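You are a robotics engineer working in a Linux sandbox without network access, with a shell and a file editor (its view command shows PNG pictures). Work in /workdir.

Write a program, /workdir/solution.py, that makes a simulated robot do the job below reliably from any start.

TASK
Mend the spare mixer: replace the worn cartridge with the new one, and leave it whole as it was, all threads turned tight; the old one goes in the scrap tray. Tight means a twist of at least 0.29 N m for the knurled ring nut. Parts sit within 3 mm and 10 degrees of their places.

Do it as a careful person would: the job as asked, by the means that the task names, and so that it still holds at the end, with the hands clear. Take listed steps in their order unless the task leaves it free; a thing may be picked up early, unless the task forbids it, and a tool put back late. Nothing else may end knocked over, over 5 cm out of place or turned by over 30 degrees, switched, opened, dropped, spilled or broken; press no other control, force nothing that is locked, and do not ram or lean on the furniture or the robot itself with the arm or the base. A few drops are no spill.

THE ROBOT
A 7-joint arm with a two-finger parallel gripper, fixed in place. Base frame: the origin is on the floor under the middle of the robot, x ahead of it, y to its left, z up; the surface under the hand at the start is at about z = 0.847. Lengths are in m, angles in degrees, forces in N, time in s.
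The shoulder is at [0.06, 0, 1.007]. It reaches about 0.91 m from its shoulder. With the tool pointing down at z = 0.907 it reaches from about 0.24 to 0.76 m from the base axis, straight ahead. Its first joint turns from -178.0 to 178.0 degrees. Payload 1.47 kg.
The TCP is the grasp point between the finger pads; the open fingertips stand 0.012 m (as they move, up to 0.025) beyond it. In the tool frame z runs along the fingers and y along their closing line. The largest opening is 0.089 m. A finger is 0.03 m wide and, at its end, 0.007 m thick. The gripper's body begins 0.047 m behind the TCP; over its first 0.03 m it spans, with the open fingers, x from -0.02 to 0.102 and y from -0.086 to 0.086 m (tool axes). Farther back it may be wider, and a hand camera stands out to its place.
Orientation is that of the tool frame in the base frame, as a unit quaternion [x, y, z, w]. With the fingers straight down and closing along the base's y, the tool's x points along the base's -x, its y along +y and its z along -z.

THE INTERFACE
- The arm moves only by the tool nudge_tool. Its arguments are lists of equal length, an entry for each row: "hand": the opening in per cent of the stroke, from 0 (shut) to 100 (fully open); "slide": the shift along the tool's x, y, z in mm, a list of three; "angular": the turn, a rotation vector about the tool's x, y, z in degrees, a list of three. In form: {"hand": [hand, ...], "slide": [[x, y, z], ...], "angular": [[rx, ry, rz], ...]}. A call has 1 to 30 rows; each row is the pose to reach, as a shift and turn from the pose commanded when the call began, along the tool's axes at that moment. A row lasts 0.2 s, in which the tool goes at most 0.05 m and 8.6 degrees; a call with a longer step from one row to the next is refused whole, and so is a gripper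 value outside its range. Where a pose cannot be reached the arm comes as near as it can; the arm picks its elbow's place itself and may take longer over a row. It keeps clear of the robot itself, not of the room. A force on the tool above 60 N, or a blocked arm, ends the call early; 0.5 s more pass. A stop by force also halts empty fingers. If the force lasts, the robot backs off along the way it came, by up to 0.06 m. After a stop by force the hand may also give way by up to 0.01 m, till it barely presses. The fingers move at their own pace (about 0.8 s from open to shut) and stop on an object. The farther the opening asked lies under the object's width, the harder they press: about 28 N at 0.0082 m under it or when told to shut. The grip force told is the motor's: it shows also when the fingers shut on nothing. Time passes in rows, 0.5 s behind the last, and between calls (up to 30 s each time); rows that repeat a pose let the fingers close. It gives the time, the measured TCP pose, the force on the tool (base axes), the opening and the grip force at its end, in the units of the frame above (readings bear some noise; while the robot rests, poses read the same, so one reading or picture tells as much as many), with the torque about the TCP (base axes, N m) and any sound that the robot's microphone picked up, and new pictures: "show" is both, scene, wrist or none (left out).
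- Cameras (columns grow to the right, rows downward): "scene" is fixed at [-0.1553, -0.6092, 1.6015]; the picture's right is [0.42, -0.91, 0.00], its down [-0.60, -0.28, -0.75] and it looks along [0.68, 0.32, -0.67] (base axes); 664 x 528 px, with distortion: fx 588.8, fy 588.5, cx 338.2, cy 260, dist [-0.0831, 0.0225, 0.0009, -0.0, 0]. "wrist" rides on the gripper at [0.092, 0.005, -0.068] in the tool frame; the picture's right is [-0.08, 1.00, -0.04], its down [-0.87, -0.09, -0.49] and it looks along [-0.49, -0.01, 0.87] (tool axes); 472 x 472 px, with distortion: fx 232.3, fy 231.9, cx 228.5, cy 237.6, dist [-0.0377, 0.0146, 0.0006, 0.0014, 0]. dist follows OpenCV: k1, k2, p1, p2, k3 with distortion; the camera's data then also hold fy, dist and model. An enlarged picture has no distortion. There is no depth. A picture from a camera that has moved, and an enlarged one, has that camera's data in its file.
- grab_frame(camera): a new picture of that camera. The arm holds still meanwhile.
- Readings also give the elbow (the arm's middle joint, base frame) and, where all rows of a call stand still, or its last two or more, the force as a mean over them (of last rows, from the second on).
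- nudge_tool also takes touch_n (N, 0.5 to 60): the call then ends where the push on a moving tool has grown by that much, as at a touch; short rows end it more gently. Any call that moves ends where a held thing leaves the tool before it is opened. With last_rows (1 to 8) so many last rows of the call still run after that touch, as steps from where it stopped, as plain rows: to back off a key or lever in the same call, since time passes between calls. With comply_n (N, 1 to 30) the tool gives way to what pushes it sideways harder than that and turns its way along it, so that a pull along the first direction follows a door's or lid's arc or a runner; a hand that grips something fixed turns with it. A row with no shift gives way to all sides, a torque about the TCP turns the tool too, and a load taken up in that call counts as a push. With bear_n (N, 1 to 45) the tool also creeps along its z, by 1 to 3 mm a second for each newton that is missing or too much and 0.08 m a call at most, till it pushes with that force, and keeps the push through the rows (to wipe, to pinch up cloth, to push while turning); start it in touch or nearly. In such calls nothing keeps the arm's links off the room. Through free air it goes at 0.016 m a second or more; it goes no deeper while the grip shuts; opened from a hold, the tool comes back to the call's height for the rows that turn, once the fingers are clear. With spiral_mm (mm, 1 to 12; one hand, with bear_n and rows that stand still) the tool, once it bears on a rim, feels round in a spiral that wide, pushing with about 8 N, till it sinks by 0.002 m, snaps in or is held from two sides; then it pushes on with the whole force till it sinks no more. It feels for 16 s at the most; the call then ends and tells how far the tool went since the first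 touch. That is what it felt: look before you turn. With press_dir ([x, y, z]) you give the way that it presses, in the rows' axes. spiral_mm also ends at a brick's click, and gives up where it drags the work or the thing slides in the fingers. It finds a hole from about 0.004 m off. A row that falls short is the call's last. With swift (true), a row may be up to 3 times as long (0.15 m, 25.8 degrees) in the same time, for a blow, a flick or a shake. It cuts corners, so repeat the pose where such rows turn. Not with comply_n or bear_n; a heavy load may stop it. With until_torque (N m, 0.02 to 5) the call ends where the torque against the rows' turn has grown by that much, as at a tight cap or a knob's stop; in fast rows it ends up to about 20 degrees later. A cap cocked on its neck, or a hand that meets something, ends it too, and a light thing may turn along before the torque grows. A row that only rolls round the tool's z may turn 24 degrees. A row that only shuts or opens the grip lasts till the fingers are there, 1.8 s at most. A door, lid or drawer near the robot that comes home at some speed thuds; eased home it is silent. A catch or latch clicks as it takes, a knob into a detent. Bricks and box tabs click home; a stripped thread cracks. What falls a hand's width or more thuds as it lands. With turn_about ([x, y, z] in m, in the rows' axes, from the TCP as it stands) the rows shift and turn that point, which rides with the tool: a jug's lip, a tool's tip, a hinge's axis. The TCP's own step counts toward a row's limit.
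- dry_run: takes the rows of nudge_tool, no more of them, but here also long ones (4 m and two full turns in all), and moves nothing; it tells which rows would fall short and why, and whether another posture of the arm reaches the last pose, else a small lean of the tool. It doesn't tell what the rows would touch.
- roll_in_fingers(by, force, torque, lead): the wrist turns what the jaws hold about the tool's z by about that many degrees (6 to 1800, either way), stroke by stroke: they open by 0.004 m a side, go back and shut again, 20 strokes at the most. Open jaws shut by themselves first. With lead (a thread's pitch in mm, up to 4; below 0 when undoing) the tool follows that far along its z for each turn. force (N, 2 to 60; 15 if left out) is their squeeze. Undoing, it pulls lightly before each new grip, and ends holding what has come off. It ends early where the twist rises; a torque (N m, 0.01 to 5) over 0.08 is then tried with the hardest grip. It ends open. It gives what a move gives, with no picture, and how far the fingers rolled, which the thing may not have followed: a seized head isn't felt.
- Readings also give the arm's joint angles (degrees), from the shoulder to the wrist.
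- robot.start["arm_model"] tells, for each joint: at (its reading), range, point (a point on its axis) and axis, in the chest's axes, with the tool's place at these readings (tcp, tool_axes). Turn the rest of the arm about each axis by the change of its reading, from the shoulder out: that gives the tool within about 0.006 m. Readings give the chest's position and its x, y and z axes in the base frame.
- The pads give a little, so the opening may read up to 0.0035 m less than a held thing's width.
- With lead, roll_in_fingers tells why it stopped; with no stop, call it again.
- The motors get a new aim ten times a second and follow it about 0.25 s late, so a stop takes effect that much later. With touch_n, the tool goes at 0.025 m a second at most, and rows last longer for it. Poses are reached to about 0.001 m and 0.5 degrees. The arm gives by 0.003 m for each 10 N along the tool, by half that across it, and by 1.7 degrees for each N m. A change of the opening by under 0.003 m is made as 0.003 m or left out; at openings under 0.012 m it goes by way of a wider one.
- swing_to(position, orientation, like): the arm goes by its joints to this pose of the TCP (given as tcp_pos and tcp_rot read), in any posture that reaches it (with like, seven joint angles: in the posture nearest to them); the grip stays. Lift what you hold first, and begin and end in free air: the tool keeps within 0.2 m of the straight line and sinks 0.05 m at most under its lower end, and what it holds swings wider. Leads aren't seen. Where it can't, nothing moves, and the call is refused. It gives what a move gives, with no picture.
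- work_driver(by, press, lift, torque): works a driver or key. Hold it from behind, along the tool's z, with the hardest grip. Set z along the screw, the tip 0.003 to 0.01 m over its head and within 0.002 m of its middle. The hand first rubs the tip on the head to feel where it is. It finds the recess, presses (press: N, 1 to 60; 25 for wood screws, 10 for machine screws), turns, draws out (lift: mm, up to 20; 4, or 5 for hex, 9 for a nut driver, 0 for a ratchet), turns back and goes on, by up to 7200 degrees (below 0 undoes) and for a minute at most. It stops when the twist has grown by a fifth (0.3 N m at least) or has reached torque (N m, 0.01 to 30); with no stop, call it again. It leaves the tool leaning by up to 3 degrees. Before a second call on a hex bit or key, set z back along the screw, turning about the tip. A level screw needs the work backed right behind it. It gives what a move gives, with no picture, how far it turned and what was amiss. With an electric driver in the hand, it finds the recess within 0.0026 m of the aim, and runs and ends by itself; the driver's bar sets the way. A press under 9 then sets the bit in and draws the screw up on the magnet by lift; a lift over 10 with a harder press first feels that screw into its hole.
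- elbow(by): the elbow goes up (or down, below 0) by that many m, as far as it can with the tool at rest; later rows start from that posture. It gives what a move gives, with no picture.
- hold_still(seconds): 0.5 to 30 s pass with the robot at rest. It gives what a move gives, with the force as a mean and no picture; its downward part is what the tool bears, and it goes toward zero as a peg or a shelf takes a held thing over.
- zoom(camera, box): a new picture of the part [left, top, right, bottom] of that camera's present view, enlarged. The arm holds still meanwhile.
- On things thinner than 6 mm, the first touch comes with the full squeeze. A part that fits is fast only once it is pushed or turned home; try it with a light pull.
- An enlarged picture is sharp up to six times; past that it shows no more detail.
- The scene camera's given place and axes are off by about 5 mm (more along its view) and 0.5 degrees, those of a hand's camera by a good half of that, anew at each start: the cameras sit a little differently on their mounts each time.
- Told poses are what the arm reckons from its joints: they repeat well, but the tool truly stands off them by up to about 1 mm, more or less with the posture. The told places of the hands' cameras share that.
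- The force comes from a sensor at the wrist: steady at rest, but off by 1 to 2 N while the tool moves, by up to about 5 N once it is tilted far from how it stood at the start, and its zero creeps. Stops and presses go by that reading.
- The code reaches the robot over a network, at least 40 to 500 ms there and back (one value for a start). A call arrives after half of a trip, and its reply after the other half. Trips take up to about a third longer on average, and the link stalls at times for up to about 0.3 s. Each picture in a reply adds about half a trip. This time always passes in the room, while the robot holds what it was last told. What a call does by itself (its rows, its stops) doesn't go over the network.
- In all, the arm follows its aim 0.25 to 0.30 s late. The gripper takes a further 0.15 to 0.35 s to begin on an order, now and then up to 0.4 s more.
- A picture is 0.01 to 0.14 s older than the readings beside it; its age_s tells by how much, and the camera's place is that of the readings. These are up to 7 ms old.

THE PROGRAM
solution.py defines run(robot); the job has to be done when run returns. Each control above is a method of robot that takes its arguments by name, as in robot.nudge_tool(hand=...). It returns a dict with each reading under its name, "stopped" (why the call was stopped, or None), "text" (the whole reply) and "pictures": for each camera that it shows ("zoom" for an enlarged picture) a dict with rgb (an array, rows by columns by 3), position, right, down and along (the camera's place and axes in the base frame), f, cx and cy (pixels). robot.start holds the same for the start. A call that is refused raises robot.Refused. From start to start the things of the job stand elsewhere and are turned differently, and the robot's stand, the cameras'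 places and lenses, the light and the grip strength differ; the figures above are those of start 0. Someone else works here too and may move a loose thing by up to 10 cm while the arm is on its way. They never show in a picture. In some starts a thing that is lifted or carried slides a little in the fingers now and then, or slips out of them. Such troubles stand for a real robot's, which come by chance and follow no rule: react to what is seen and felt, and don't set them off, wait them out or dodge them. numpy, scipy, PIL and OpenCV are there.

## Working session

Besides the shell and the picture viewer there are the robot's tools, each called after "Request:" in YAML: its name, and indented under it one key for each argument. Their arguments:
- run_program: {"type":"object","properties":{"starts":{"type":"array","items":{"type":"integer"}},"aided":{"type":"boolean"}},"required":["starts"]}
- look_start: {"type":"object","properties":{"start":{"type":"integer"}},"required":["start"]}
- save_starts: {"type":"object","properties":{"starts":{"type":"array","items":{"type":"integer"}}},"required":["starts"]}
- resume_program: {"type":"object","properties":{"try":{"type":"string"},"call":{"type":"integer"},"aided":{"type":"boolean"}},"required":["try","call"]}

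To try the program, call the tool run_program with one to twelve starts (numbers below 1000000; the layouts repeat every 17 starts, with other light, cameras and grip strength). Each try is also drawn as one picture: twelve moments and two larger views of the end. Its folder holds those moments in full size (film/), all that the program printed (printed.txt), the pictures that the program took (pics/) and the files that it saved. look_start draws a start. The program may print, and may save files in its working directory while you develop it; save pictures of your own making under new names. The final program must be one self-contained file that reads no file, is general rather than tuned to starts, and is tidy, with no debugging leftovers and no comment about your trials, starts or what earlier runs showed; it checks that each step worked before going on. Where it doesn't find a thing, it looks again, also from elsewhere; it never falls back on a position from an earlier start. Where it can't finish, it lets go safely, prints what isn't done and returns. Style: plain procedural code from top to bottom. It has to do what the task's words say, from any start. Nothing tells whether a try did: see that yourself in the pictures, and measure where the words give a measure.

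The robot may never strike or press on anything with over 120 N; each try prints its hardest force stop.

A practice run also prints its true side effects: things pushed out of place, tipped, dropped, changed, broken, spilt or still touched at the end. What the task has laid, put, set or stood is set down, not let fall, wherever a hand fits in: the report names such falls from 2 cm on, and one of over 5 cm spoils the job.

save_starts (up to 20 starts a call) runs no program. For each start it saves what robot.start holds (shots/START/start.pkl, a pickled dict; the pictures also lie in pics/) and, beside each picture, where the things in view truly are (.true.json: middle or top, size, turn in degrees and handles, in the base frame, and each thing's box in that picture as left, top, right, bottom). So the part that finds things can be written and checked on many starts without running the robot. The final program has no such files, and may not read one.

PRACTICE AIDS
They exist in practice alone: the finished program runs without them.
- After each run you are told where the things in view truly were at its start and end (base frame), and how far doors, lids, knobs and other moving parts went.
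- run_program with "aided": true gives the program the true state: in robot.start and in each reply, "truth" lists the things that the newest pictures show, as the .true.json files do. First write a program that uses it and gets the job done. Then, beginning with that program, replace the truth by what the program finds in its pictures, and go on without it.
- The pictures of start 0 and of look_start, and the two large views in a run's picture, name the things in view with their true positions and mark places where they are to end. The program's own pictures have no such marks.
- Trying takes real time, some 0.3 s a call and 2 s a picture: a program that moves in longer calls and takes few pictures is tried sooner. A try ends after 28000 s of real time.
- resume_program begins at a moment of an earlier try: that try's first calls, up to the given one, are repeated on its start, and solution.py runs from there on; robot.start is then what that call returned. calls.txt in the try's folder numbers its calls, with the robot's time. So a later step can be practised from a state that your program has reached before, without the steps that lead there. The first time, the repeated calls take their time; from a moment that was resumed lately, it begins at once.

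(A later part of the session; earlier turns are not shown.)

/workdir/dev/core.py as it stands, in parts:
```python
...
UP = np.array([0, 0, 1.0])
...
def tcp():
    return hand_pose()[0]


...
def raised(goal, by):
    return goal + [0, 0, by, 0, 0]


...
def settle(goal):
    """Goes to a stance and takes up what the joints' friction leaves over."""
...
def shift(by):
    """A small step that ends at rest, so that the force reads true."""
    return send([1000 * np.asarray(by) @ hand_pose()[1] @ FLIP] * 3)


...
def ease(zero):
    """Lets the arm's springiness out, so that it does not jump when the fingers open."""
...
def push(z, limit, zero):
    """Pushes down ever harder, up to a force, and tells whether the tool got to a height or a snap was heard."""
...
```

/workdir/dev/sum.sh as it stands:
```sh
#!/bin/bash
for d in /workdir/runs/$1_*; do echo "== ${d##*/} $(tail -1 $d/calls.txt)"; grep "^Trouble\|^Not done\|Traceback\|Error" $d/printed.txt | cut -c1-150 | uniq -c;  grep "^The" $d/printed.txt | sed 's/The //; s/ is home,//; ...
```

```bash
cd /workdir && sed -n 480,940p solution.py
```

```text
def wide_view():
    return remount(as_view(arm.robot.grab_frame(camera="wrist")["pictures"]["wrist"]), arm.mount)


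def close_view(point, radius):
    """An enlarged view of a ball round a point."""
    p, R = hand_pose()
    local = R.T @ (point - p)
    size = np.array(arm.camera["tone"].shape[1::-1])
    half = radius * arm.camera["K"][0, 0] / ((local - arm.camera["eye"]) @ arm.camera["axes"][:, 2])
    half = np.clip(half, 25, size.min() / 2 - 1)
    middle = np.clip(project(arm.camera, local), half, size - half)
    reply = arm.robot.zoom(camera="wrist", box=[int(v) for v in (*(middle - half), *(middle + half))])
    return remount(as_view(reply["pictures"]["zoom"]), arm.mount)


# ---------------------------------------------------------------- the map of the table

def disc(radius):
    return cv2.getStructuringElement(cv2.MORPH_ELLIPSE, (2 * radius + 1, 2 * radius + 1))


def filled(size, corners):
    return cv2.fillConvexPoly(np.zeros(size[:2], np.uint8), cv2.convexHull(np.int32(np.clip(corners, -9e3, 9e3))), 1)


def cell_of(points):
    return np.clip(np.round((points - site.cells[0, 0])[..., :2] / CELL).astype(int), 0, len(site.cells) - 1)


def lookup(chart, points):
    return chart[tuple(np.moveaxis(cell_of(points), -1, 0))]


def centre_map(centre):
    site.cells = centre + grid((110 * CELL, CELL), (110 * CELL, CELL), (0, 1)).reshape(221, 221, 3)


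def overlay(views, masks, level):
    """The sum of the views' masks on a plane at that level over the table."""
    return sum(sample(mask, project(view, site.cells + level * UP)) for view, mask in zip(views, masks))


def peaks(heat, radius):
    """The strength and place of each blob of about this radius, strongest first."""
    heat = np.subtract(*(cv2.GaussianBlur(np.float32(heat), (0, 0), k * radius / CELL) for k in (0.7, 1.8)))
    tops = (heat == cv2.dilate(heat, disc(int(1.5 * radius / CELL)))) & (heat > 0.15 * heat.max())
    return sorted(zip(heat[tops], site.cells[tops]), key=lambda peak: -peak[0])[:12]


def find_tray():
    votes = overlay(site.views, [likeness(view, "red") for view in site.views], 0.02)
    for (_, place), share in product(peaks(votes ** 2, 0.06), (0.6, 0.45)):
        middle = tuple(cell_of(place))
        labels = cv2.connectedComponents(np.uint8(votes > share * cv2.dilate(votes, disc(5))[middle]))[1]
        label = cv2.dilate(np.float32(labels), disc(5))[middle]
        centre, (length, width), yaw = cv2.minAreaRect(np.float32(site.cells[labels == label][:, :2]))
        solid = (labels == label).sum() * CELL ** 2 > 0.7 * length * width
        if solid and 0.075 < min(length, width) and max(length, width) < 0.19:
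            shape = {"bars": [(-500 * length, 500 * length, 500 * width, 0, 28, 0)]}
            return upright(shape, [*centre, place[2]], yaw, [1, 1])
    raise Mishap("the scrap tray is not in sight")


def open_ground(view, slack):
    """Where a picture shows the bare table or, within so many pixels, the board or the tray."""
    mask = np.uint8((likeness(view, "table") > 0.5) & (np.linalg.norm(view["edges"], axis=2) < 0.65))
    for body, colour in ((site.stand, "wood"), (site.tray, "red")):
        area = cv2.dilate(filled(mask.shape, project(view, pieces(body)[0])), disc(4))
        mask |= cv2.dilate(area & (likeness(view, colour) > 0.3), disc(slack))
    return cv2.dilate(cv2.erode(mask, disc(2)), disc(3))


def afloat(masks, free, level):
    """Where something at this level hides free ground in two views: the lid of a glass jar, say."""
    unfingered, votes = cv2.erode(np.max(masks, 0), disc(4)), 0
    for view, mask in zip(site.views, masks):
        behind = site.cells + (site.cells - view["eye"]) * level / (view["eye"][2] - site.cells[0, 0, 2] - level)
        votes += overlay([view], [unfingered & ~mask], level) & lookup(free, behind)
    return cv2.dilate(cv2.erode(np.uint8((votes >= 2) & (overlay(site.views, masks, level) == 0)), disc(4)), disc(6))


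def draw_map():
    """Carves the space over the table: it is free wherever two views see open ground through it."""
    site.tray = find_tray()
    masks = [open_ground(view, 5) for view in site.views]
    solid = np.uint8(overlay(site.views, masks, 0.01) < 2)
    free, overhang = 1 - solid, cv2.dilate(solid, disc(4))
    site.heights = np.zeros(solid.shape, np.float32)
    for level in np.arange(0.01, 0.3, 0.01):
        solid = cv2.dilate(solid, disc(1)) & overhang | (level < 0.19 and afloat(masks, free, level))
        solid &= overlay(site.views, masks, level) < 2
        site.heights[solid > 0] = level + 0.015
    site.ground = np.float32(overlay(site.views, [open_ground(view, 1) for view in site.views], 0.02))


def obstacles(margins=(1, 3, 6)):
    """Heights over the table, the known things by their shapes, once for each margin of so many cells."""
    known = np.zeros_like(site.heights)
    for body in (site.stand, site.tray, *site.parts.values()):
        for corners in pieces(body):
            area = filled(known.shape, cell_of(corners)[:, ::-1])
            site.heights[cv2.dilate(area, disc(3)) > 0] = 0
            known = np.maximum(known, area * np.float32(corners[:, 2].max() - site.stand["p"][2]))
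        if body is site.tray:
            known[cv2.erode(area, disc(1)) > 0] = 0.001
    return np.dstack([cv2.dilate(np.maximum(known, site.heights), disc(margin)) for margin in margins])


def hand_points(gap, step=0.02):
    """Points on the underside of fingers, knuckles, body, camera, plug and wrist, and of what is held."""
    slabs = [(-0.015, 0.015, gap / 2 + 0.009, -0.024), (-0.015, 0.015, gap / 2 + 0.04, 0.02),
             (-0.03, 0.03, 0.086, 0.045), (0, 0.12, 0.03, 0.04), (-0.07, 0.05, 0.06, 0.08), (-0.1, 0.1, 0.1, 0.19)]
    points = [(x, y, z) for x0, x1, half, z in slabs for x in np.linspace(x0, x1, int((x1 - x0) / step) + 2)
              for y in np.linspace(-half, half, int(2 * half / step) + 2)]
    for corners in pieces(arm.load) if arm.load else []:
        points += [*corners, corners.mean(0), arm.load["p"]]
    return np.array(points)


def hang(lean):
    """How far the hand, or what it holds, reaches under the TCP."""
    return -(hand_points(0) @ turn("y", -lean)[2]).min()


def intrusion(stances, gap):
    """How far the hand would have to rise from each stance to clear all things by a narrow, fair and wide margin."""
    places, turns = pose_of(stances)
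    points = places[:, None] + hand_points(gap) @ turns.transpose(0, 2, 1)
    heights = lookup(obstacles(), points)
    return np.where(heights > 0, site.stand["p"][2] + heights - points[..., 2:], -1).max(1)


def strain(stances):
    """A cost for each stance: the ends of the reach and of the wrist's range."""
    radius, twist = stances[:, 0], abs(stances[:, 3])
    return 5000 * overreach(stances) + 100 * np.maximum(0.3 - radius, 0) + 100 * (twist > MAX_TWIST) + 0.0002 * twist


def awkwardness(stances, gap):
    return strain(stances) + np.maximum(intrusion(stances, gap), 0) @ [100, 20, 2]


def crowding(goal, gap):
    """A cost for the area that the hand shares with things. Its low parts count most, as the map overrates heights."""
    p, R = pose_of(goal)
    points = p + hand_points(gap, CELL) @ R.T
    heights = points[:, 2] - level(0)[2] + 0.005
    shared = np.exp(-heights / 0.05) @ (lookup(obstacles((0, 1, 3, 6)), points) > heights[:, None])
    return np.sqrt(shared) @ [1.5, 0.5, 0.15, 0.03]


def travel(goal):
    """Goes up, across and down toward a stance, as far down as the map shows it clear. A load is kept low."""
    start, routes, gap = stance_now(), [], arm.reply["finger_gap"]
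    d = goal - start
    count = int(max(np.hypot(d[0], np.radians(d[1]) * goal[0]) / 0.022, np.hypot(d[1] - d[3], d[4]) / 6.5)) + 2
    for bend in (0, 0.07, 0.14, 0.21):
        path = np.linspace(start, goal, count + int(bend / 0.015))
        path[:, 0] -= np.minimum(bend * np.sin(np.linspace(0, np.pi, len(path))), np.maximum(path[:, 0] - 0.28, 0))
        needed = path[:, 2] + intrusion(path, gap)[:, 1] + 0.02
        path[:, 2] = np.clip(ceiling(path), min(start[2], goal[2]), max(needed.max(), start[2], goal[2]))
        cost = 30 * max((needed - path[:, 2]).max(), 0.01) + 100 * overreach(path).max() + bend
        routes.append((cost + (1.2 * path[:, 2].max() if arm.load else 0), path))
    path = min(routes, key=lambda route: route[0])[1]
    if overreach(path[-1]) > 0.006 or path[-1, 2] < goal[2] - 0.03:
        raise Mishap("the place is out of reach")
    end = goal.copy()
    end[2] = min(path[-1, 2], goal[2] + max(intrusion(goal[None], gap)[0, 0] + 0.01, 0))
    if intrusion(path, gap)[:, 0].max() > 0:
        creep([*path, end])
    else:
        follow([*path, end])


def lower_to(goal):
    creep([goal])
    settle(goal)


def rise():
    """Straight up, till the fingers and what they hold are over the stem or the parts.

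    If the first joint has wound away from the hand's bearing, the arm goes on up and takes its usual posture again.
    """
    here = stance_now()
    over = level(STEM_TOP + 15 if apart(tcp(), site.stand["p"]) < 0.06 else 70)[2] + hang(here[4]) + 0.015
    go_to_height(max(here[2], min(over, ceiling(here))), 0.01)
    if abs(arm.reply["joint angles"][0] - here[1]) > (100 if arm.load else 60):
        go_high()
        swing(stance_now())


def level(millimetres):
    """The point on the mixer's axis at this nominal height."""
    return placed(site.stand, millimetres * UP)


# ---------------------------------------------------------------- finding things

def go_high():
    """Up to the height of the start, drawing the arm in as far as that needs."""
    here = stance_now()
    inner = min(here[0], WRIST_IN + np.sqrt((ARM_LENGTH - 0.007) ** 2 - (arm.high + WRIST_UP - SHOULDER[2]) ** 2))
    if here[2] < arm.high - 0.01:
        travel(np.array([inner, here[1], arm.high, here[3], 0]))


def survey():
    """Wide views from high up, from beyond the work, from its sides and from before it. A touch ends a leg early."""
    radius, bearing = stance(site.centre, 0)[:2]
    far = min(radius + 0.05, 0.15 + np.sqrt(0.63 ** 2 - (arm.high + 0.206 - SHOULDER[2]) ** 2))
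    near, beside = max(radius - 0.25, 0.3), max(far - 0.2, 0.3)
    go_high()
    if not arm.load:
        jaws(OPENING)
    site.views = []
    for r, side, twist, lean in ((near, 22, -140, 0), (beside, 38, -45, 0), (far, 14, 0, 20), (far, -14, 0, 20),
                                 (beside, -38, 45, 0), (near, -22, 140, 0)):
        goal = np.array([r, bearing + side + site.swerve, arm.high, twist, lean])
        if not follow([goal], touch_n=8) and abs(arm.reply["joint angles"][0] - goal[1]) > 20:
            swing(goal)
        site.views.append(wide_view())


def look_at(point, radius, slant, twist):
    """An enlarged view of a ball round a point, from a handy stance near this twist that has a free line of sight.

    For a point that is hard to get at, the hand leans back and looks ahead.
    """
    yaws, distances, leans = np.reshape(np.meshgrid(range(0, 360, 15), (0.18, 0.22, 0.27, 0.33), (0, 30)), (3, -1))
    eyes = point + distances[:, None] * turn("ZY", np.c_[yaws, np.where(leans, -slant, slant)])[..., 2]
    options = stance(eyes - turn("ZY", np.c_[yaws, -leans]) @ arm.camera["eye"], yaws, leans)
    sight = np.linspace(point, eyes, 24)[8:]
    hidden = (lookup(obstacles(), sight)[..., 0] > sight[..., 2] - level(0)[2]).any(0)
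    cost = awkwardness(options, 0.07) + hidden + 4 * distances + 0.1 * leans + 0.002 * abs(options[:, 3] - twist)
    travel(options[cost.argmin()])
    return close_view(point, radius)


def board_places(views):
    """Where the views agree on a wooden patch of the board's size, at any likely height, clearest first."""
    masks = [likeness(view, "wood") for view in views]
    found, places = [], []
    for height in np.arange(-0.12, 0.15, 0.015) if len(views) > 1 else [0.015]:
        found += [(value, place + height * UP) for value, place in peaks(overlay(views, masks, height) ** 2, 0.06)]
    for _, place in sorted(found, key=lambda peak: -peak[0]):
        if 0.38 < apart(place, SHOULDER) < 0.8 and all(apart(place, other) > 0.09 for other in places):
            places.append(place)
    return places


def fit_mixer(views, place):
    """Fits the board, then the whole mixer on it, and with them the camera's seat on its bracket."""
    boards = [upright(BOARD, place + 0.015 * UP, yaw, [s, s]) for yaw in range(0, 180, 6) for s in (0.88, 0.97, 1.07)]
    board = match(views, boards, grid((0.056, 0.008), (0.056, 0.008), (0.06, 0.012)), 0.005)[0]
    board = refine(views, board, [0.02, 0.02, 0.02, 0, 0, 0.1, 0.1, 0], 0.012)
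    wide = board["scale"][0]
    mixers = [upright(MIXER, board["p"] - 0.01 * wide * unit(yaw), yaw, [wide, tall])
              for yaw in (yaw_of(board), yaw_of(board) + 180) for tall in np.arange(0.76, 1.22, 0.02)]
    mixer = match(views, mixers, grid((0.004, 0.002), (0.004, 0.002), (0.009, 0.003)), 0.0015)[0]
    return refine(views, mixer, MIXER_PLAY + MOUNT_PLAY, 0.006)


def adopt(mixer, fix):
    """Takes this as the mixer's pose, with all its parts on it, and corrects the camera's mount."""
    arm.mount = arm.mount + fix
    site.views = [remount(view, fix) for view in site.views]
    site.stand = dict(mixer, shape=STAND)
    site.parts = {name: seated(name) for name in ("lever", "shroud", "nut", "worn cartridge")}
    centre_map(mixer["p"])
    draw_map()
    site.first_ground = site.ground


def seated(name):
    return dict(site.stand, name=name, shape=PARTS[name].shape, p=level(PARTS[name].seat))


def first_guesses():
    """Places to look for the mixer.

    First where the scene camera sees wood, by likeness to a mixer; then where it points, and to either side of that.
    """
    along = site.scene["axes"][:, 2]
    aim = site.scene["eye"] + along * (arm.high - 0.375 - site.scene["eye"][2]) / along[2]
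    aim[:2] = (SHOULDER + 0.55 * unit(heading(aim - SHOULDER)))[:2]
    centre_map(aim)
    seen = []
    for rank, place in enumerate(board_places([site.scene])[:3]):
        mixer = fit_mixer([site.scene], place)
        seen.append((mixer["score"] - 0.1 * rank, (place + mixer["p"]) / 2))
    return ([place for _, place in sorted(seen, key=lambda guess: -guess[0])[:2]]
            + [SHOULDER + turn("z", side) @ (aim - SHOULDER) for side in (0, 30, -30)])


def find_mixer():
    """Surveys the next of the guessed places, maps the table round it and fits the mixer from close by."""
    site.centre = site.guesses.pop(0)
    site.guesses.append(site.centre)
    survey()
    site.stand = None
    centre_map(site.centre)
    places = board_places(site.views + [site.scene])[:4] or [site.centre]
    mixer = max((fit_mixer(site.views, place) for place in places), key=lambda fit: fit["score"])
    if mixer["score"] > 0.4 and apart(mixer["p"], site.centre) > 0.08:
        site.guesses.insert(0, mixer["p"])
        raise Mishap("the views are not centred on the mixer")
    if mixer["score"] < 0.5:
        raise Mishap("the mixer is not in sight")
    adopt(mixer, mixer["mount"])
    views = [look_at(level(160), 0.09, slant, twist) for slant, twist in ((30, 85), (5, 0), (30, -85))]
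    fix = np.zeros(6)
    for _ in range(5):
        mixer = refine([remount(view, fix) for view in site.views + views], mixer, MIXER_PLAY + MOUNT_PLAY, 0.006)
        fix += mixer["mount"]
    if mixer["score"] < 0.62:
        raise Mishap("the close views do not show the mixer")
    adopt(mixer, fix)


def covers(body, place):
    """Whether a place is over the body's first block: the mixer's board, or the tray."""
    x0, x1, half = body["shape"]["bars"][0][:3]
    x, y, _ = 1000 * body["R"].T @ (place - body["p"]) / body["scale"][0]
    return x0 < x < x1 and abs(y) < half


def floor_under(place):
    """The point on the board, the tray's bottom or the table at a place."""
    return np.array([*place[:2], level(15 if covers(site.stand, place) else 4 if covers(site.tray, place) else 0)[2]])


def middle_of(body):
    return placed(body, PARTS[body["name"]].top / 2 * UP)


def standing(body):
    return body["R"][2, 2] > 0.7


def on_mixer(place):
    return apart(place, site.stand["p"]) < 0.01


def resting_poses(name, floor):
    """The ways in which a part can stand or lie with its middle over a point. A ring keeps its last known yaw."""
    poses, known = [], yaw_of(site.parts.get(name, site.stand))
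    for tilt, spin in PARTS[name].rests:
        for yaw in range(0, 360, 10 if tilt == 90 or "bars" in PARTS[name].shape else 360):
            body = dict(seated(name), p=np.zeros(3), R=turn("ZYZ", [known + yaw, tilt, spin]))
            lowest = min(np.vstack(pieces(body))[:, 2].min(), 0)
            poses.append(dict(body, p=floor - [*middle_of(body)[:2], lowest], tilt=tilt))
    return poses


def blueness(view, body):
    """The log ratio of blue to red over a cartridge's barrel."""
    barrel = placed(body, grid((6, 2), (6, 2), (6, 2)) + (0 if standing(body) else 12) * UP)
    return np.median(sample(view["chroma"], project(view, barrel[None])) @ [-1, 1])


def inspect(name, place):
    """Looks closely at a place from two sides; gives the part's pose if it is there."""
    floor = floor_under(place)
    jaws(0.07)
    views = [look_at(floor + 0.025 * UP, 0.1 if name == "lever" else 0.06, slant, 9 * site.swerve) for slant in (0, 31)]
    floors = np.array([floor_under(floor + step) for step in grid((0.024, 0.0015), (0.024, 0.0015), (0, 1))])
    poses = match(views, resting_poses(name, floor), floors - floor, 0.001)
    fits = []
    for tilt in {tilt for tilt, _ in PARTS[name].rests}:
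        play = [0.003, 0.003, 0.002, 0.05, 0.05, 0.2] if tilt else [0.003, 0.003, 0.001, 0, 0, 0.2]
        fits += [refine(views, pose, play, 0.003) for pose in [pose for pose in poses if pose["tilt"] == tilt][:3]]
    body = max(fits, key=lambda fit: fit["score"] + 0.04 * standing(fit))
    if body["score"] < (0.58 if name == "lever" else 0.63):
        return None
    if body["shape"] is CARTRIDGE and (blueness(views[1], body) > 0) != (name == "new cartridge"):
        return None
    if name == "new cartridge" and standing(body):
        yaws = yaw_of(body) + np.arange(0, 360, 90)
        lugs = np.array([placed(dict(body, R=turn("z", yaw)), [(14.3, y, 29) for y in (-1, 0, 1)]) for yaw in yaws])
        redness = sample(views[0]["chroma"], project(views[0], lugs))[..., 0].sum(1)
        body = refine(views, dict(body, R=turn("z", yaws[redness.argmax()])), [0.001, 0.001, 0.001, 0, 0, 0.1], 0.001)
    return body


def feel_top(name, press=False):
    """The height of a part's top on the mixer, by the fingertips. They press it home first if asked.

    They come down on the shroud's thin top slightly tilted, edge first.
    """
    top = level((NUT_TIGHT if name == "nut" else PARTS[name].seat) + PARTS[name].top) + TIPS * UP
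    options = stance(top, yaw_of(site.stand) + np.arange(0, 360, 15), -2.5 if name == "shroud" else 0)
    goal = options[awkwardness(options, 0.03).argmin()]
    rise()
    jaws(width("new cartridge") + 0.007 if name in ("shroud", "nut") else 0)
    travel(raised(goal, 0.03))
    lower_to(raised(goal, 0.03))
    zero = force_at_rest()
    if follow([raised(goal, -0.014)], 0.001, touch_n=3) and press:
        push(0, 46, zero)
        ease(zero)
        settle(raised(goal, tcp()[2] - top[2] + 0.005))
        follow([raised(goal, -0.014)], 0.001, touch_n=3)
    height = tcp()[2] - TIPS
    follow([raised(goal, 0.035)])
    return height


def feel_for(name):
    """Gives the part's pose if the fingertips meet it on the mixer, and notes how high it stood at first."""
    top = feel_top(name)
    proud = top + 0.0005 - level(PARTS[name].seat + PARTS[name].top)[2]
    if proud < (-0.0075 if name == "nut" else -0.003) * site.stand["scale"][1]:
        return None
    site.tops.setdefault(PARTS[name].seat, top)
    return carried(seated(name), proud * UP, np.eye(3))


def likely_places(name):
    """Where the last survey shows blue, for the new cartridge, or else ground that has come to be covered.

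    Each look in vain makes a place less likely.
    """
    if name == "new cartridge":
        heat = overlay(site.views, [likeness(view, "blue") for view in site.views], 0.015) ** 2
    else:
        heat = (site.first_ground - site.ground) / np.maximum(site.first_ground, 3)
    known = np.array([corners.mean(0) for body in site.parts.values() for corners in pieces(body)] + [level(0)])
    found = [(value * 0.7 ** sum(apart(place, other) < 0.02 for other in site.searched), place)
             for value, place in peaks(heat, 0.015)
             if apart(known, place).min() > 0.028 and 0.2 < apart(place, SHOULDER) < 0.85]
    return [place for _, place in sorted(found, key=lambda peak: -peak[0])[:4]]


def find(name):
    """Looks for a part where it was last known to be or, if that is nowhere, wherever the last survey suggests."""
    for place in [middle_of(site.parts[name])] if name in site.parts else likely_places(name):
        site.searched.append(place)
        body = feel_for(name) if on_mixer(place) else inspect(name, place)
        if body:
            site.searched.clear()
            site.parts[name] = body
            return body
    site.parts.pop(name, None)
    raise Mishap(f"the {name} is not where it was looked for")


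def gauge_mixer():
    """Sets the heights right by touching the lever."""
    error = (feel_top("lever") + 0.0005 - level(PARTS["lever"].seat + PARTS["lever"].top)[2]) * UP
    if abs(error[2]) > 0.012:
        find_mixer()
        raise Mishap("the lever is not at the height that the pictures gave")
    adopt(dict(site.stand, p=site.stand["p"] + error), np.r_[arm.camera["axes"].T @ error, 0, 0, 0])


def centre_on_shroud():
    """Finds the mixer's axis by letting the shroud draw the shut fingers to itself, two ways."""
    point = seated("shroud")["p"] + (TIPS + 0.002) * UP
```

```bash
cd /workdir && sed -n 940,1359p solution.py
```

```text
    point = seated("shroud")["p"] + (TIPS + 0.002) * UP
    yaws = yaw_of(site.stand) + np.array([135, 225])
    jaws(width("shroud") + 0.016)
    travel(raised(stance(point, yaws[0]), 0.065))
    for yaw in yaws:
        lower_to(stance(point, yaw))
        shut_on(width("shroud"))
        point = point + unit(yaw + 90) * ((tcp() - point) @ unit(yaw + 90))
        jaws(width("shroud") + 0.016)
    site.stand["p"] = np.array([*point[:2], site.stand["p"][2]])
    site.parts.update({name: seated(name) for name in ("shroud", "nut", "worn cartridge")})


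# ---------------------------------------------------------------- handling parts

def width(name):
    return PARTS[name].width * site.stand["scale"][0] / 1000


def shut_on(span):
    """Grips something of this width. By the tray, a little more than that may be its wall, caught with the part."""
    jaws(0)
    shift([0, 0, 0])
    if not -0.004 < arm.reply["finger_gap"] - span < (0.0018 if apart(tcp(), site.tray["p"]) < 0.09 else 0.004):
        jaws(span + 0.016)
        raise Mishap("the part is not between the fingers")


def holds(body, lean):
    """How a part can be held as it lies: the lowest point for the fingertips, the hand's yaw, the width between the
    fingers, and a cost. A standing part is best held in a way that also suits the mixer; a lying one at its middle."""
    part, axis, mm = PARTS[body["name"]], body["R"][:, 2], body["scale"] / 1000
    radius, length, lever = part.shape["lathe"][0][0] * mm[0], part.top * mm[1], body["name"] == "lever"
    if standing(body):
        span = width(body["name"])
        angles = np.array([a for a in range(0, 360, 15) if not lever or abs(unit(a)[1]) < 0.6])
        costs = awkwardness(stance(level(STEM_TOP), yaw_of(site.stand) + angles), span + 0.02)
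        costs = (costs - costs.min()) * (lean == 0 and body["name"] != "nut")
        return [(placed(body, part.shoulder * UP), yaw_of(body) + a, span, cost) for a, cost in zip(angles, costs)]
    if axis[2] < -0.7:
        return [(placed(body, 19 * UP), yaw_of(body) + a, 2 * radius, 0) for a in range(90, 450, 180 if lever else 30)]
    sink, found = min(radius + 0.001, 0.016) * UP, []
    drawn_back = (length - 0.018) ** 2 / 0.44 * UP      # the fingertips, at an opening of the part's length
    for yaw in heading(axis) + np.array([0, 180]):
        for aside in grid((0.007, 0.007), (0.008, 0.008), (0, 1)) @ turn("z", -yaw):
            found.append((placed(body, part.waist * UP) - sink + aside, yaw, 2 * radius, 50 * np.linalg.norm(aside)))
        for aside in (0, 0.007, -0.007):
            point = middle_of(body) - sink - drawn_back + (aside + 0.0002 * lean) * unit(yaw + 90)
            found.append((point, yaw + 90, length, 0.2 + 50 * abs(aside)))
            if part.shape is CARTRIDGE and not lean:
                found.append((placed(body, part.top * UP) - sink + aside * unit(yaw + 90), yaw, STEM_WIDTH, 1))
    return found


def best_grip(body):
    """The stance to take a part in, its width there, and which of its own axes is to be up when it is put down.

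    A hand that leans back reaches farther. One that leans toward its camera can tip the part by a quarter turn.
    """
    tolls = {0: 0} if on_mixer(body["p"]) else {0: 0, 30: 5, -28: 6} if standing(body) else {0: 0, 30: 1, -28: 1}
    grips = []
    for lean, toll in tolls.items():
        for point, yaw, span, cost in holds(body, lean):
            tips = point + (0.002 + 0.015 * abs(unit(lean)[1])) * UP
            goal = stance(tips + TIPS * turn("ZY", [yaw, -lean])[:, 2], yaw, lean)
            way, gap = np.array([goal, raised(goal, 0.05)]), span + 0.02
            cost += awkwardness(way, gap).max() if on_mixer(point) else strain(way).max() + crowding(goal, gap)
            cost += 3 * sum(np.allclose([*goal, span], old, 0, [0.04, 5, 0.02, 20, 1, 0.002]) for old in site.balked)
            up = body["R"].T @ (unit(yaw) if lean < 0 and (unit(yaw) - UP) @ body["R"][:, 2] > 0.5 else UP)
            grips.append((cost + toll - 3 * up[2], goal, span, up))
    return min(grips, key=lambda grip: grip[0])[1:]


def clear_spout():
    """Lifts the held part off the ground. If it reaches under the spout, it is first drawn out sideways."""
    p, R = hand_pose()
    along, aside, _ = site.stand["R"].T
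    aside = aside * np.sign((p - level(0)) @ aside)
    corners = np.vstack(pieces(carried(arm.load, p, R))) - level(0)
    depth = 0.018 - (corners @ aside).min()
    if depth > 0 and (corners @ along).max() > 0.02 and (corners @ along).min() < 0.125:
        p = p + 0.003 * UP
        creep(stance(np.array([p, p + depth * aside]), heading(R[:, 1]) - 90, stance_now()[4]))
    go_to_height(p[2] + 0.03, 0.01)


def grasp(name):
    """Lifts a part from where it is, and tells whether it now hangs upright and straight in the fingers."""
    body = site.parts.pop(name)
    goal, span, up = best_grip(body)
    site.parts[name] = body
    over = raised(goal, np.vstack(pieces(body))[:, 2].max() + TIPS + 0.016 - goal[2])
    site.balked.append([*goal, span])
    jaws(span + 0.02)
    travel(over)
    lower_to(over)
    lower_to(goal)
    zero = force_at_rest()
    shut_on(span)
    p, R = hand_pose()
    arm.load = dict(carried(site.parts.pop(name), -R.T @ p, R.T), up=up)
    arm.load["p"][1] -= middle_of(arm.load)[1]
    if not on_mixer(body["p"]):
        clear_spout()
    elif not pull(p[2] + PARTS[name].entry / 1000 + 0.004, zero):
        ease(zero)
        let_go()
        raise Mishap(f"the {name} does not come off")
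    rise()
    site.balked.clear()
    return standing(body) and goal[4] == 0


def pick(name):
    """Takes a part up. One that has fallen over, or is hard to get at, is first stood on a free spot."""
    for _ in range(5):
        if on_mixer(find(name)["p"]) and name == "nut":
            unscrew()
        if grasp(name):
            return
        set_aside()
    raise Mishap(f"the {name} does not stand up")


def weigh_up():
    """Sees how the part sits in the fingers."""
    p, R = hand_pose()
    view = close_view(p - 0.012 * R[:, 2], 0.048)
    view = dict(view, eye=R.T @ (view["eye"] - p), axes=R.T @ view["axes"])
    poses = [carried(arm.load, 0, turn("y", pitch)) for pitch in (0, 6, -6, 12, -12, 20, -20)]
    poses = poses[:1] + match([view], poses, grid((0.014, 0.0007), (0, 1), (0.014, 0.0007)), 0.0005)[:2]
    fits = [refine([view], pose, [0.003, 0.0005, 0.003, 0.005, 0.05, 0.02], 0.002) for pose in poses]
    best = max(fits, key=lambda fit: fit["score"])
    if best["score"] > 0.5:
        arm.load = dict(best, p=best["p"] - middle_of(best) * [0, 1, 0])
    return best["score"] > 0.5


def holding_at(floor, yaws):
    """The stances in which the held part rests on a point, the right way up."""
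    up = arm.load["R"] @ arm.load["up"]
    lean = np.clip(np.degrees(np.arctan2(up[0], up[2])), -28, 68)
    foot = [*(turn("y", -lean) @ middle_of(arm.load))[:2], -hang(lean)]
    return stance(floor - turn("z", np.reshape(yaws, (-1, 1))) @ foot, yaws, lean)


def let_go():
    site.parts[arm.load["name"]] = carried(arm.load, *hand_pose())
    arm.load = None
    jaws(arm.reply["finger_gap"] + 0.02)


def set_down(floor, yaw):
    """Lowers the held part onto a point till it touches, lets go and draws the fingers back."""
    travel(raised(holding_at(floor, yaw)[0], 0.035))
    weigh_up()
    near = raised(holding_at(floor, yaw)[0], 0.008)
    if follow([near], 0.005, touch_n=5):
        if weigh_up() and tcp()[2] > holding_at(floor, yaw)[0, 2] + 0.008:
            raise Mishap("something is in the way of the part")
    elif not follow([raised(near, -0.02)], 0.002, touch_n=3):
        raise Mishap("there is no ground under the part")
    let_go()
    roll(0, -20)
    roll(0, -25)
    rise()


def set_aside():
    """Puts the held part on a free spot near the mixer, with room to take it up again."""
    room = cv2.distanceTransform(np.uint8(obstacles()[..., 0] == 0), cv2.DIST_L2, 5)[::3, ::3] * CELL
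    spots = site.cells[::3, ::3]
    usable = (room > 0.03) & (apart(spots, site.stand["p"]) < 0.4) & (abs(apart(spots, SHOULDER) - 0.5) < 0.15)
    spots, room, choices = spots[usable], room[usable], []
    if not len(spots):
        raise Mishap("there is no free spot on the table")
    plain = arm.load["R"][2, 2] > 0.9
    toll = apart(spots, site.stand["p"]) + 4 * np.maximum((0.065 if plain else 0.13) - room, 0)
    for twist in range(-90, 91, 30) if plain else (-100, -70, 70, 100):
        yaws = heading(spots - SHOULDER) - twist
        cost = awkwardness(holding_at(spots, yaws), 0.07) + toll
        for lean in () if plain else (0, -28):
            cost += awkwardness(stance(spots + 0.03 * UP, yaws + heading(arm.load["R"][:, 2]), lean), 0.07)
        choices.append((cost.min(), spots[cost.argmin()], yaws[cost.argmin()]))
    set_down(*min(choices, key=lambda choice: choice[0])[1:])


def over_seat():
    """The stance in which the held part would sit on the mixer, turned as it was before. The nut may face any way."""
    foot = seated(arm.load["name"])["p"]
    if arm.load["name"] != "nut":
        return holding_at(foot, yaw_of(site.stand) - yaw_of(arm.load))[0]
    options = holding_at(foot, yaw_of(site.stand) + np.arange(0, 360, 15))
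    return options[(awkwardness(options, 0.06) + 0.002 * abs(options[:, 3] - stance_now()[3])).argmin()]


def put_on():
    """Lowers the held part onto the mixer's axis, feeling its way past the rims, and lets go.

    A part that cannot be made out in the fingers is taken up afresh, twice, before touch alone is trusted.
    """
    name = arm.load["name"]
    hover = level(112 if name == "new cartridge" else STEM_TOP)[2] + 0.008 - seated(name)["p"][2]
    travel(raised(over_seat(), hover + 0.012))
    zero = force_at_rest()
    arm.snapped = False
    for attempt in range(12):
        if not weigh_up() and site.retries < 2:
            raise Mishap(f"the {name} cannot be made out in the fingers")
        if arm.load["R"][2, 2] < 0.985 or abs(arm.load["p"][0]) > 0.009:
            raise Mishap(f"the {name} has shifted in the fingers")
        p, R = pose_of(over_seat())
        goal = stance(p + 0.0006 * np.sqrt(attempt) * unit(137.5 * attempt),
                      heading(R[:, 0]) + (0, 0, 3, -3)[attempt % 4], over_seat()[4])
        entry = goal[2] + PARTS[name].entry * site.stand["scale"][1] / 1000
        lower_to(raised(goal, hover))
        follow([raised(goal, -0.003)], 0.003, touch_n=5)
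        if push(entry, 12, zero):
            break
        ease(zero)
        go_to_height(goal[2] + hover + 0.005, 0.01)
    else:
        raise Mishap(f"the {name} catches on a rim")
    if name == "new cartridge":
        for twist in (3, -6, 9, -12, 16, -20, 10):
            if push(goal[2] + 0.002, 45, zero):
                break
            ease(zero)
            roll(twist, step=3)
        else:
            raise Mishap("the lug does not find its slot")
    ease(zero)
    let_go()
    site.parts[name] = seated(name)


# ---------------------------------------------------------------- the ring nut

def free_arc():
    """A wide range of the wrist's twist, 60 degrees at least, in which the hand best clears things near the nut."""
    twists = np.arange(-120, 121, 10)
    point = level(STEM_TOP + 5) + TIPS * UP
    costs = [crowding(goal, 0.06) for goal in stance(point, heading(point - SHOULDER) - twists)]
    arcs = [(max(costs[i:j + 1]) - 0.0002 * (twists[j] - twists[i]), twists[i], twists[j])
            for i in range(len(twists)) for j in range(i + 6, len(twists))]
    return min(arcs)[1:]


def round_nut(twist, lift):
    """Brings the open fingers round the nut, at this twist and this far over its lowest place."""
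    point = level(NUT_TIGHT) + (TIPS + 0.001 + lift) * UP
    jaws(width("nut") + 0.014)
    roll(twist - stance_now()[3])
    lower_to(stance(point, heading(point - SHOULDER) - twist))


def unscrew():
    """Undoes the nut stroke by stroke, till a light tug lifts it."""
    low, high = free_arc()
    zero = force_at_rest()
    for turned in range(0, 3000, high - low):
        round_nut(high, min(turned / 360 * PITCH, 5) / 1000)
        shut_on(width("nut"))
        roll(-10, step=3)
        roll(low - high + 10, (low - high) / 360 * PITCH, step=20)
        before = tcp()[2]
        shift(0.004 * UP)
        free = tcp()[2] > before + 0.0025 and (force() - zero)[2] > -3
        shift(-0.004 * UP)
        if free:
            jaws(width("nut") + 0.014)
            site.parts["nut"] = seated("nut")
            return rise()
    raise Mishap("the nut does not come free")


def tighten():
    """Runs the nut down and tightens it against the wrist's torque reading; gives the torque reached, or 0."""
    low, high = free_arc()
    for _ in range(0, 2400, high - low):
        round_nut(low, 0.002)
        shut_on(width("nut"))
        if roll(high - low, 1 + (high - low) / 360 * PITCH, step=10, until_torque=0.15):
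            break
    for torque in (0.4, 0.4, 0.36, 0.33, 0.31):
        round_nut((low + high) / 2, 0.0005)
        arm.reply = arm.robot.roll_in_fingers(by=60, force=28, torque=torque, lead=PITCH)
        if "rose to the torque" in arm.reply["text"]:
            return torque
    return 0


# ---------------------------------------------------------------- the job

def wake(robot):
    """Reads the start and brings the arm into a posture with the elbow up and the wrist in mid-range."""
    vars(arm).update(robot=robot, reply=robot.start, hand=100.0, load=None, snapped=False, mount=np.zeros(6))
    p, R = hand_pose()
    camera = as_view(robot.start["pictures"]["wrist"])
    arm.camera = dict(camera, eye=R.T @ (camera["eye"] - p), axes=R.T @ camera["axes"])
    arm.high = p[2]
    vars(site).update(stand=None, parts={}, tops={}, balked=[], searched=[])
    site.scene = as_view(robot.start["pictures"]["scene"])
    site.guesses = first_guesses()
    go_to_height(min(p[2] + 0.05, ceiling(stance_now()) - 0.01))
    radius, bearing, z = stance_now()[:3]
    if not swing(np.array([radius, bearing, z, 0, 0])):
        swing(np.array([0.4, bearing, z, 0, 0]))


def take_off(name):
    pick(name)
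    set_aside()


def scrap(name):
    """Stands a part in the tray, and sees that the tray is still round it. One that is wedged in there may stay."""
    if len(site.balked) > 3 and covers(site.tray, middle_of(find(name))):
        return
    pick(name)
    spots = np.repeat(placed(site.tray, grid((20, 10), (20, 10), (0, 1)) + 4 * UP), 24, 0)
    yaws = np.resize(np.arange(0, 360, 15), len(spots))
    best = np.argmin(awkwardness(raised(holding_at(spots, yaws), 0.03), 0.04) + 5 * apart(spots, site.tray["p"]))
    set_down(spots[best], yaws[best])
    take_stock()
    if not covers(site.tray, site.parts[name]["p"]):
        raise Mishap("the tray has been moved")


def refit(name):
    """Puts a part on and presses it till it stands as low as it, or its forerunner, stood before."""
    pick(name)
    put_on()
    for _ in range(3):
        proud = feel_top(name, press=not arm.snapped) - site.tops[PARTS[name].seat]
        if abs(proud) < (0.002 if arm.snapped or name == "new cartridge" else 0.0006):
            print(f"The {name} is home, {1000 * proud:+.1f} mm off the former height.")
            return
    raise Mishap(f"the {name} does not go home")


def screw_on(name):
    pick(name)
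    put_on()
    torque = tighten()
    proud = feel_top(name) - site.tops[PARTS[name].seat]
    if not torque or proud > 0.0015:
        raise Mishap("the nut does not come down tight")
    print(f"The nut is tightened to {torque} N m, {1000 * proud:+.1f} mm off the former height.")


def back_off():
    if arm.hand == 0 and not arm.load:
        jaws(arm.reply["finger_gap"] + 0.012)
    rise()


def take_stock():
    back_off()
    survey()
    draw_map()


def empty_hand():
    """Sets aside what is held. Only if that fails is it carried up for a new look at the table."""
    if arm.load:
        try:
            rise()
            set_aside()
        except Mishap:
            take_stock()
            raise


def withdraw():
    """Takes the hand clear. What it still holds is first lowered till it touches, and let go."""
    if arm.load:
        go_to_height(level(0)[2], 0.003, touch_n=3)
        let_go()
    if site.stand:
        back_off()
    go_high()


def persist(action, *arguments):
    """Does a step and tells whether it worked. After a mishap it empties the hand, looks the table over and retries."""
    for attempt, swerve in enumerate((0, 0, 0, 8, -8, 4, -4) * 2):
        site.retries, site.swerve = attempt, swerve
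        try:
            if attempt and site.stand:
                empty_hand()
                take_stock()
            action(*arguments)
            return True
        except (Mishap, arm.robot.Refused) as trouble:
            print(f"Trouble: {trouble}.")
    return False


def run(robot):
    steps = [
        ("find the mixer and the tray", find_mixer),
        ("measure the mixer", gauge_mixer),
        ("find the new cartridge", find, "new cartridge"),
        ("take off the lever", take_off, "lever"),
        ("find the mixer's axis", centre_on_shroud),
        ("take off the shroud", take_off, "shroud"),
        ("take off the nut", take_off, "nut"),
        ("put the worn cartridge in the tray", scrap, "worn cartridge"),
        ("put in the new cartridge", refit, "new cartridge"),
        ("screw on the nut", screw_on, "nut"),
        ("put on the shroud", refit, "shroud"),
        ("put on the lever", refit, "lever"),
    ]
    wake(robot)
    while steps and persist(*steps[0][1:]):
        steps.pop(0)
    persist(empty_hand)
    persist(withdraw)
    print(f"Not done: {', '.join(step[0] for step in steps)}." if steps else "The mixer is mended.")
```

```bash
cd /workdir && cat dev/sum2.sh; ls runs | tail -20; bash dev/sum2.sh 035 | head -120
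```

```text
#!/bin/bash
bash /workdir/dev/sum.sh $1 | sed 's/ *\([0-9]*\) Trouble: the/\1/; s/ out of the fingers//; s/ it was looked for//; s/ on its way//; s/ cartridge//; s/ nudge_tool//' | cut -c1-90 | tr '\n' ';' | sed 's/==/\n==/g' | cut -c1-${2:-600}; echo; grep -h -A25 Traceback /workdir/runs/$1_*/printed.txt | head -40
034_start171
034_start172
034_start173
034_start174
034_start175
034_start178
035_start2040
035_start2041
035_start2042
035_start2043
035_start2046
035_start2047
035_start2049
035_start2050
035_start2052
035_start2054
035_start2055
035_start2056
036_start2042
036_start2056

== 035_start2040 613 1238.6 s;1 nut slipped.;new +0.2|nut 0.4 N m, -1.5|shroud -0.1|lever -0.3|mixer is mended.|;
== 035_start2041 730 1293.8 s;new +0.2|nut 0.4 N m, -0.5|shroud -0.6|lever -0.3|mixer is mended.|;
== 035_start2042 850 1650.0 s;      2 Trouble: stopped in row 1: the held thing left the tool; the commanded pose is now;new +0.1|nut 0.36 N m, -0.2|shroud +0.1|lever +0.1|mixer is mended.|;
== 035_start2043 743 1624.9 s;1 part is not between the fingers.;1 nut is not where.;new +0.4|nut 0.4 N m, -0.2|shroud -0.2|lever +0.1|mixer is mended.|;
== 035_start2046 508 998.6 s;new +0.0|nut 0.4 N m, -1.1|shroud -0.4|lever +0.0|mixer is mended.|;
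== 035_start2047 660 1467.5 s;1 worn does not come off.;1 shroud slipped.;new +0.5|nut 0.4 N m, -0.8|shroud +0.3|lever +0.0|mixer is mended.|;
== 035_start2049 906 1648.8 s;new +0.6|nut 0.4 N m, +0.1|shroud -0.2|lever -0.4|mixer is mended.|;
== 035_start2050 571 1083.4 s;new +0.9|nut 0.4 N m, -0.2|shroud +0.2|lever +0.0|mixer is mended.|;
== 035_start2052 536 1045.0 s;new -0.3|nut 0.4 N m, -0.5|shroud -0.4|lever +0.0|mixer is mended.|;
== 035_start2054 710 1450.3 s;1 shroud slipped.;1 part is not between the fingers.;1 shroud is not where.;new +0.0|nut 0.4 N m, -0.7|shroud +0.0|lever +0.0|mixer is mended.|;
== 035_start2055 806 1643.0 s;new -0.1|nut 0.4 N m, -0.4|shroud -0.4|lever -0.1|mixer is mended.|;
== 035_start2056 1080 2036.2 s;2 new does not go home.;1 lever slipped.;new +0.2|nut 0.4 N m, +0.2|shroud +0.1|lever +0.2|mixer is mended.|;
```

```bash
cd /workdir && ls runs/036_start2042 && grep -n -B14 -A4 "left the tool" runs/036_start2042/printed.txt | cut -c1-260 | head -80; cat dev/dbg.py | head -60
```

```text
calls.txt
film
film.png
map1.png
map2.png
map3.png
map4.png
map5.png
meta2.pkl
pics
printed.txt
solution.py
118-  truth [([0.387, -0.337, 0.773], -76.0, 0)]
119-  truth [([0.387, -0.337, 0.773], -76.0, 0)]
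120-  truth [([0.387, -0.337, 0.773], -76.0, 0)]
121- inspect(shroud, [0.3874, -0.337, 0.7748]) = <p[ 387.1 -337.2  759.2] yaw-165.9 tilt0.0 sc0.95> t882 p[ 389.1 -333.3  868.5] w-0 l-0 F[ 1.5  0.2 -0.2] g69.7 j13 
122-  best_grip(<p[ 387.1 -337.2  759.2] yaw-165.9 tilt0.0 sc0.95>) = ([0.4697, -45.8732, 0.7857, -89.985, 0.0],0.0514,[0.0, 0.0, 1.0]) t882 p[ 389.1 -333.3  868.5] w-0 l-0 F[ 1.5  0.2 -0.2] g69.7 j13 
123- grasp(shroud) = True t904 p[ 387.6 -336.8  876.9] w-90 l0 F[ 1.3  0.  -0.4] g51.5 j8 
124-  weigh_up() = True t909 p[ 427.2 -521.9  963.5] w-27 l0 F[ 1.1  0.1 -0.3] g51.5 j12 <p[  0.7   0.1 -27.1] yaw150.1 tilt0.2 sc0.96>
125-  ! stopped in row 24: TOUCH t920 p[ 426.4 -521.7  887.3] w-26 l0 F[1.2 0.4 0.7] g51.5 j12
126-  push(0.8911, 12, [1.09, 0.11, -0.28]) = True t920 p[ 426.4 -521.7  887.3] w-26 l0 F[1.2 0.4 0.7] g51.5 j12 
127-  ease([1.09, 0.11, -0.28]) = None t920 p[ 426.4 -521.7  887.3] w-26 l0 F[1.2 0.4 0.7] g51.5 j12 
128- put_on() = None t921 p[ 426.4 -521.7  887.3] w-26 l0 F[1.2 0.1 0.3] g72.0 j12 
129-   ! heard: snap t956 p[ 427.1 -522.2  913.9] w4 l-0 F[-4.2  8.3 38.5] g25.5 j15
130-  push(0, 46, [1.11, 0.28, 0.29]) = True t956 p[ 427.1 -522.2  913.9] w4 l-0 F[-4.2  8.3 38.5] g25.5 j15 
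131-  ease([1.11, 0.28, 0.29]) = None t964 p[ 426.3 -520.7  914.7] w4 l-2 F[ 2.5 -1.4  3.6] g23.5 j14 
132:  ! stopped in row 1: the held thing left the tool; the commanded pose is now the measured one t965 p[ 426.3 -520.6  916.5] w4 l-3 F[1.  0.5 0. ] g26.3 j14
133:Trouble: stopped in row 1: the held thing left the tool; the commanded pose is now the measured one.
134-  swing([0.4817, -90.1025, 1.098, 45.0, 0.0]) = True t1035 p[  58.9 -482.2 1097.7] w45 l0 F[ 1.2  0.6 -0.1] g88.8 j38 
135-  swing([0.3817, -74.1025, 1.098, 140.0, 0.0]) = True t1043 p[ 164.3 -366.9 1098.5] w140 l-0 F[1.4 0.3 0.3] g88.8 j-7 
136- survey() = None t1043 p[ 164.3 -366.9 1098.5] w140 l-0 F[1.4 0.3 0.3] g88.8 j-7 
137- feel_top(shroud) = 0.8904 t1068 p[ 427.  -521.9  949.2] w4 l-2 F[ 1.1 -0.2  0.1] g26.0 j-12 
138-  best_grip(<p[ 427.2 -522.   859.7] yaw121.6 tilt0.0 sc0.83>) = ([0.6383, -54.8755, 0.8862, -26.4969, 0.0],0.0514,[0.0, 0.0, 1.0]) t1068 p[ 427.  -521.9  949.2] w4 l-2 F[ 1.1 -0.2  0.1] g26.0 j-12 
139-    step shro  t1088 p[ 426.9 -521.9  886.7] w-27 l-0 F[ 2.1 -0.9 -3.5] g51.5 j-16 [ 0. 16. -2.]
140-    step shro  t1090 p[ 426.9 -521.9  886.7] w-27 l-0 F[ 3.  -2.2 -9.3] g51.5 j-16 [-6. 11. -2.]
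141-    step shro  t1091 p[ 427.7 -522.8  899.8] w-27 l0 F[  0.9   0.8 -10.3] g51.5 j-16 [26. 32.  1.]
142-   ! heard: pop t1091 p[ 427.7 -522.8  899.8] w-27 l0 F[  0.9   0.8 -10.3] g51.5 j-16
143-  pull(0.8957, [1.08, 0.07, 0.17]) = True t1091 p[ 427.7 -522.8  899.8] w-27 l0 F[  0.9   0.8 -10.3] g51.5 j-16 
144- grasp(shroud) = True t1093 p[ 427.4 -523.   971.1] w-27 l-0 F[ 1.2 -0.3 -0.2] g51.5 j-15 
145-  weigh_up() = True t1096 p[ 426.9 -522.   963.8] w-27 l-0 F[ 1.3  0.1 -0.1] g51.5 j-15 <p[  0.   -0.1 -27.4] yaw150.0 tilt0.3 sc0.95>
146-  ! stopped in row 24: TOUCH t1105 p[ 427.4 -521.8  887.6] w-26 l-1 F[ 1.1 -0.1  1.1] g51.5 j-16
147-  push(0.8914, 12, [1.27, 0.07, -0.13]) = True t1105 p[ 427.4 -521.8  887.6] w-26 l-1 F[ 1.1 -0.1  1.1] g51.5 j-16 
148-  ease([1.27, 0.07, -0.13]) = None t1105 p[ 427.4 -521.8  887.6] w-26 l-1 F[ 1.1 -0.1  1.1] g51.5 j-16 
149- put_on() = None t1106 p[ 427.3 -521.9  887.6] w-26 l-1 F[ 1.4 -0.1  0.5] g71.7 j-16 
150-   ! heard: snap t1138 p[ 427.8 -521.9  913.9] w4 l-1 F[-4.2  6.8 37.7] g24.4 j-12
151-  push(0, 46, [1.1, -0.01, 0.48]) = True t1138 p[ 427.8 -521.9  913.9] w4 l-1 F[-4.2  6.8 37.7] g24.4 j-12 
152:   ! stopped in row 3: the held thing left the tool; the commanded pose is now the measured one t1148 p[ 425.7 -520.2  915.1] w4 l-3 F[ 2.2 -1.7  3.3] g26.3 j-12
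153-  ease([1.1, -0.01, 0.48]) = None t1148 p[ 425.7 -520.2  915.1] w4 l-3 F[ 2.2 -1.7  3.3] g26.3 j-12 
154- feel_top(shroud) = 0.8902 t1152 p[ 426.7 -521.7  949.8] w4 l-2 F[ 0.8 -0.1  0.5] g26.9 j-12 
155-The shroud is home, -0.1 mm off the former height.
156->persist(refit, lever)


# ======== debugging wrapper (dev only)
import pickle, time, traceback
np.set_printoptions(precision=1, suppress=True, linewidth=200)
META=[]; DEPTH=[0]; TAG=['']
def state():
    r=arm.reply; s=stance_now()
    return f"t{r['t']:.0f} p{np.array(r['tcp_pos'])*1000} w{s[3]:.0f} l{s[4]:.0f} F{force()} g{r['finger_gap']*1000:.1f} j{r['joint angles'][0]-s[1]:.0f}"
def short(x):
    if isinstance(x,dict) and 'p' in x: return f"<p{x['p']*1000} yaw{yaw_of(x):.1f} tilt{np.degrees(np.arccos(np.clip(x['R'][2,2],-1,1))):.1f} sc{x.get('score',0):.2f}>"
    if isinstance(x,np.ndarray): return str(np.round(x,4).tolist()) if x.size<8 else 'arr'
    if isinstance(x,tuple): return '('+','.join(short(y) for y in x)+')'
    if isinstance(x,list): return '['+','.join(short(y) for y in x)+']' if len(x)<5 and all(isinstance(y,np.ndarray) for y in x) else 'list'
    if callable(x): return x.__name__
    return f"{x:.4f}" if isinstance(x,float) else str(x)
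def traced(fn):
    def w(*a,**k):
        pad=' '*DEPTH[0]; head=f"{fn.__name__}({', '.join(short(x) for x in a)})"; old=TAG[0]; TAG[0]=head
        if fn.__name__ in LOUD: print(pad+'>'+head)
        DEPTH[0]+=1
        try: out=fn(*a,**k)
        finally: DEPTH[0]-=1; TAG[0]=old
        if fn.__name__ not in LOUD: print(pad+head,'=',short(out),state(),short(arm.load) if fn.__name__=='weigh_up' else f"s{site.stand['scale']*100}" if fn.__name__=='adopt' else '')
        return out
    w.__name__=fn.__name__
    return w
LOUD={'persist'}
for _n in 'swing survey fit_mixer adopt inspect likely_places best_grip feel_top centre_on_shroud weigh_up grasp set_down put_on persist free_arc unscrew push pull ease tighten'.split():
    if _n in globals(): globals()[_n]=traced(globals()[_n])
_send=send
def send(s,t=None,**k):
    try: return _send(s,t,**k)
    finally:
        r=arm.reply; ex=[l for l in r['text'].split('\n') if l.startswith(('heard','stopped')) or 'short' in l]
        txt=' | '.join(ex).replace("the force on the tool changed by as much as was asked; the commanded pose now lies on the row's line, as far along as the tool got","TOUCH")
        if 'pull' in TAG[0] and arm.load: print('    step',arm.load['name'][:4],'' if t is None else t[-1][2],state(),np.array(r['moment'])*100)
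        if (ex and not ('TOUCH' in txt and 'heard' not in txt and 'feel_top' in TAG[0])) or np.linalg.norm(force())>8 and ('pull' not in TAG[0] and 'push' not in TAG[0] and 'ease' not in TAG[0] or np.linalg.norm(force())>50): print(' '*DEPTH[0]+'!',txt[:90],state())
_as_view=as_view; TRUTH=[None]
def as_view(p):
    META.append(dict(tag=TAG[0],pic={k:v for k,v in p.items() if k!='rgb'},sum=int(p['rgb'].sum()),mount=arm.mount.copy(),pose=hand_pose(),stand=getattr(site,'stand',None),tray=getattr(site,'tray',None),parts=dict(getattr(site,'parts',{})),load=arm.load,truth=TRUTH[0]))
    return _as_view(p)
_draw_map=draw_map; NM=[0]
def draw_map():
    _draw_map(); raw=site.heights.copy(); NM[0]+=1
    cv2.imwrite(f'map{NM[0]}.png',cv2.applyColorMap(np.uint8(np.hstack([raw,obstacles()[...,0]])/0.33*255),cv2.COLORMAP_TURBO))
class Spy:
    def __init__(s,r): s.r=r; s.start=r.start; s.Refused=r.Refused
    def __getattr__(s,n):
        def f(**k):
            o=getattr(s.r,n)(**k)
            if n=='elbow': print('    elbow')
            if o.get('truth'):
                TRUTH[0]=o['truth']
                if 'inspect' in TAG[0] and not ('inspect' in META[-1]['tag'] and META[-1]['tag']==TAG[0]):
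                    key=TAG[0][8:].split(',')[0]
                    print(' '*DEPTH[0]+'truth',[(t.get('centre'),t.get('yaw'),t.get('tilt')) for t in o['truth'] if key in t['name']])
            return o
        return f
_run=run
```

```bash
cd /workdir && python - <<'E'
s=open('dev/core.py').read()
old="""        push(0, 46, zero)
        ease(zero)
        settle(raised(goal, tcp()[2] - top[2] + 0.005))
"""
new="""        push(0, 46, zero)
        ease(zero)
        shift(0.003 * UP)
        settle(raised(goal, tcp()[2] - top[2] + 0.003))
"""
assert s.count(old)==1
open('dev/core.py','w').write(s.replace(old,new))
E
cp dev/core.py dev/core_v8.py && cp dev/core.py solution.py && python -m py_compile solution.py && diff dev/core_v7.py solution.py
```

```text
883c883,884
<         settle(raised(goal, tcp()[2] - top[2] + 0.005))
---
>         shift(0.003 * UP)
>         settle(raised(goal, tcp()[2] - top[2] + 0.003))
```

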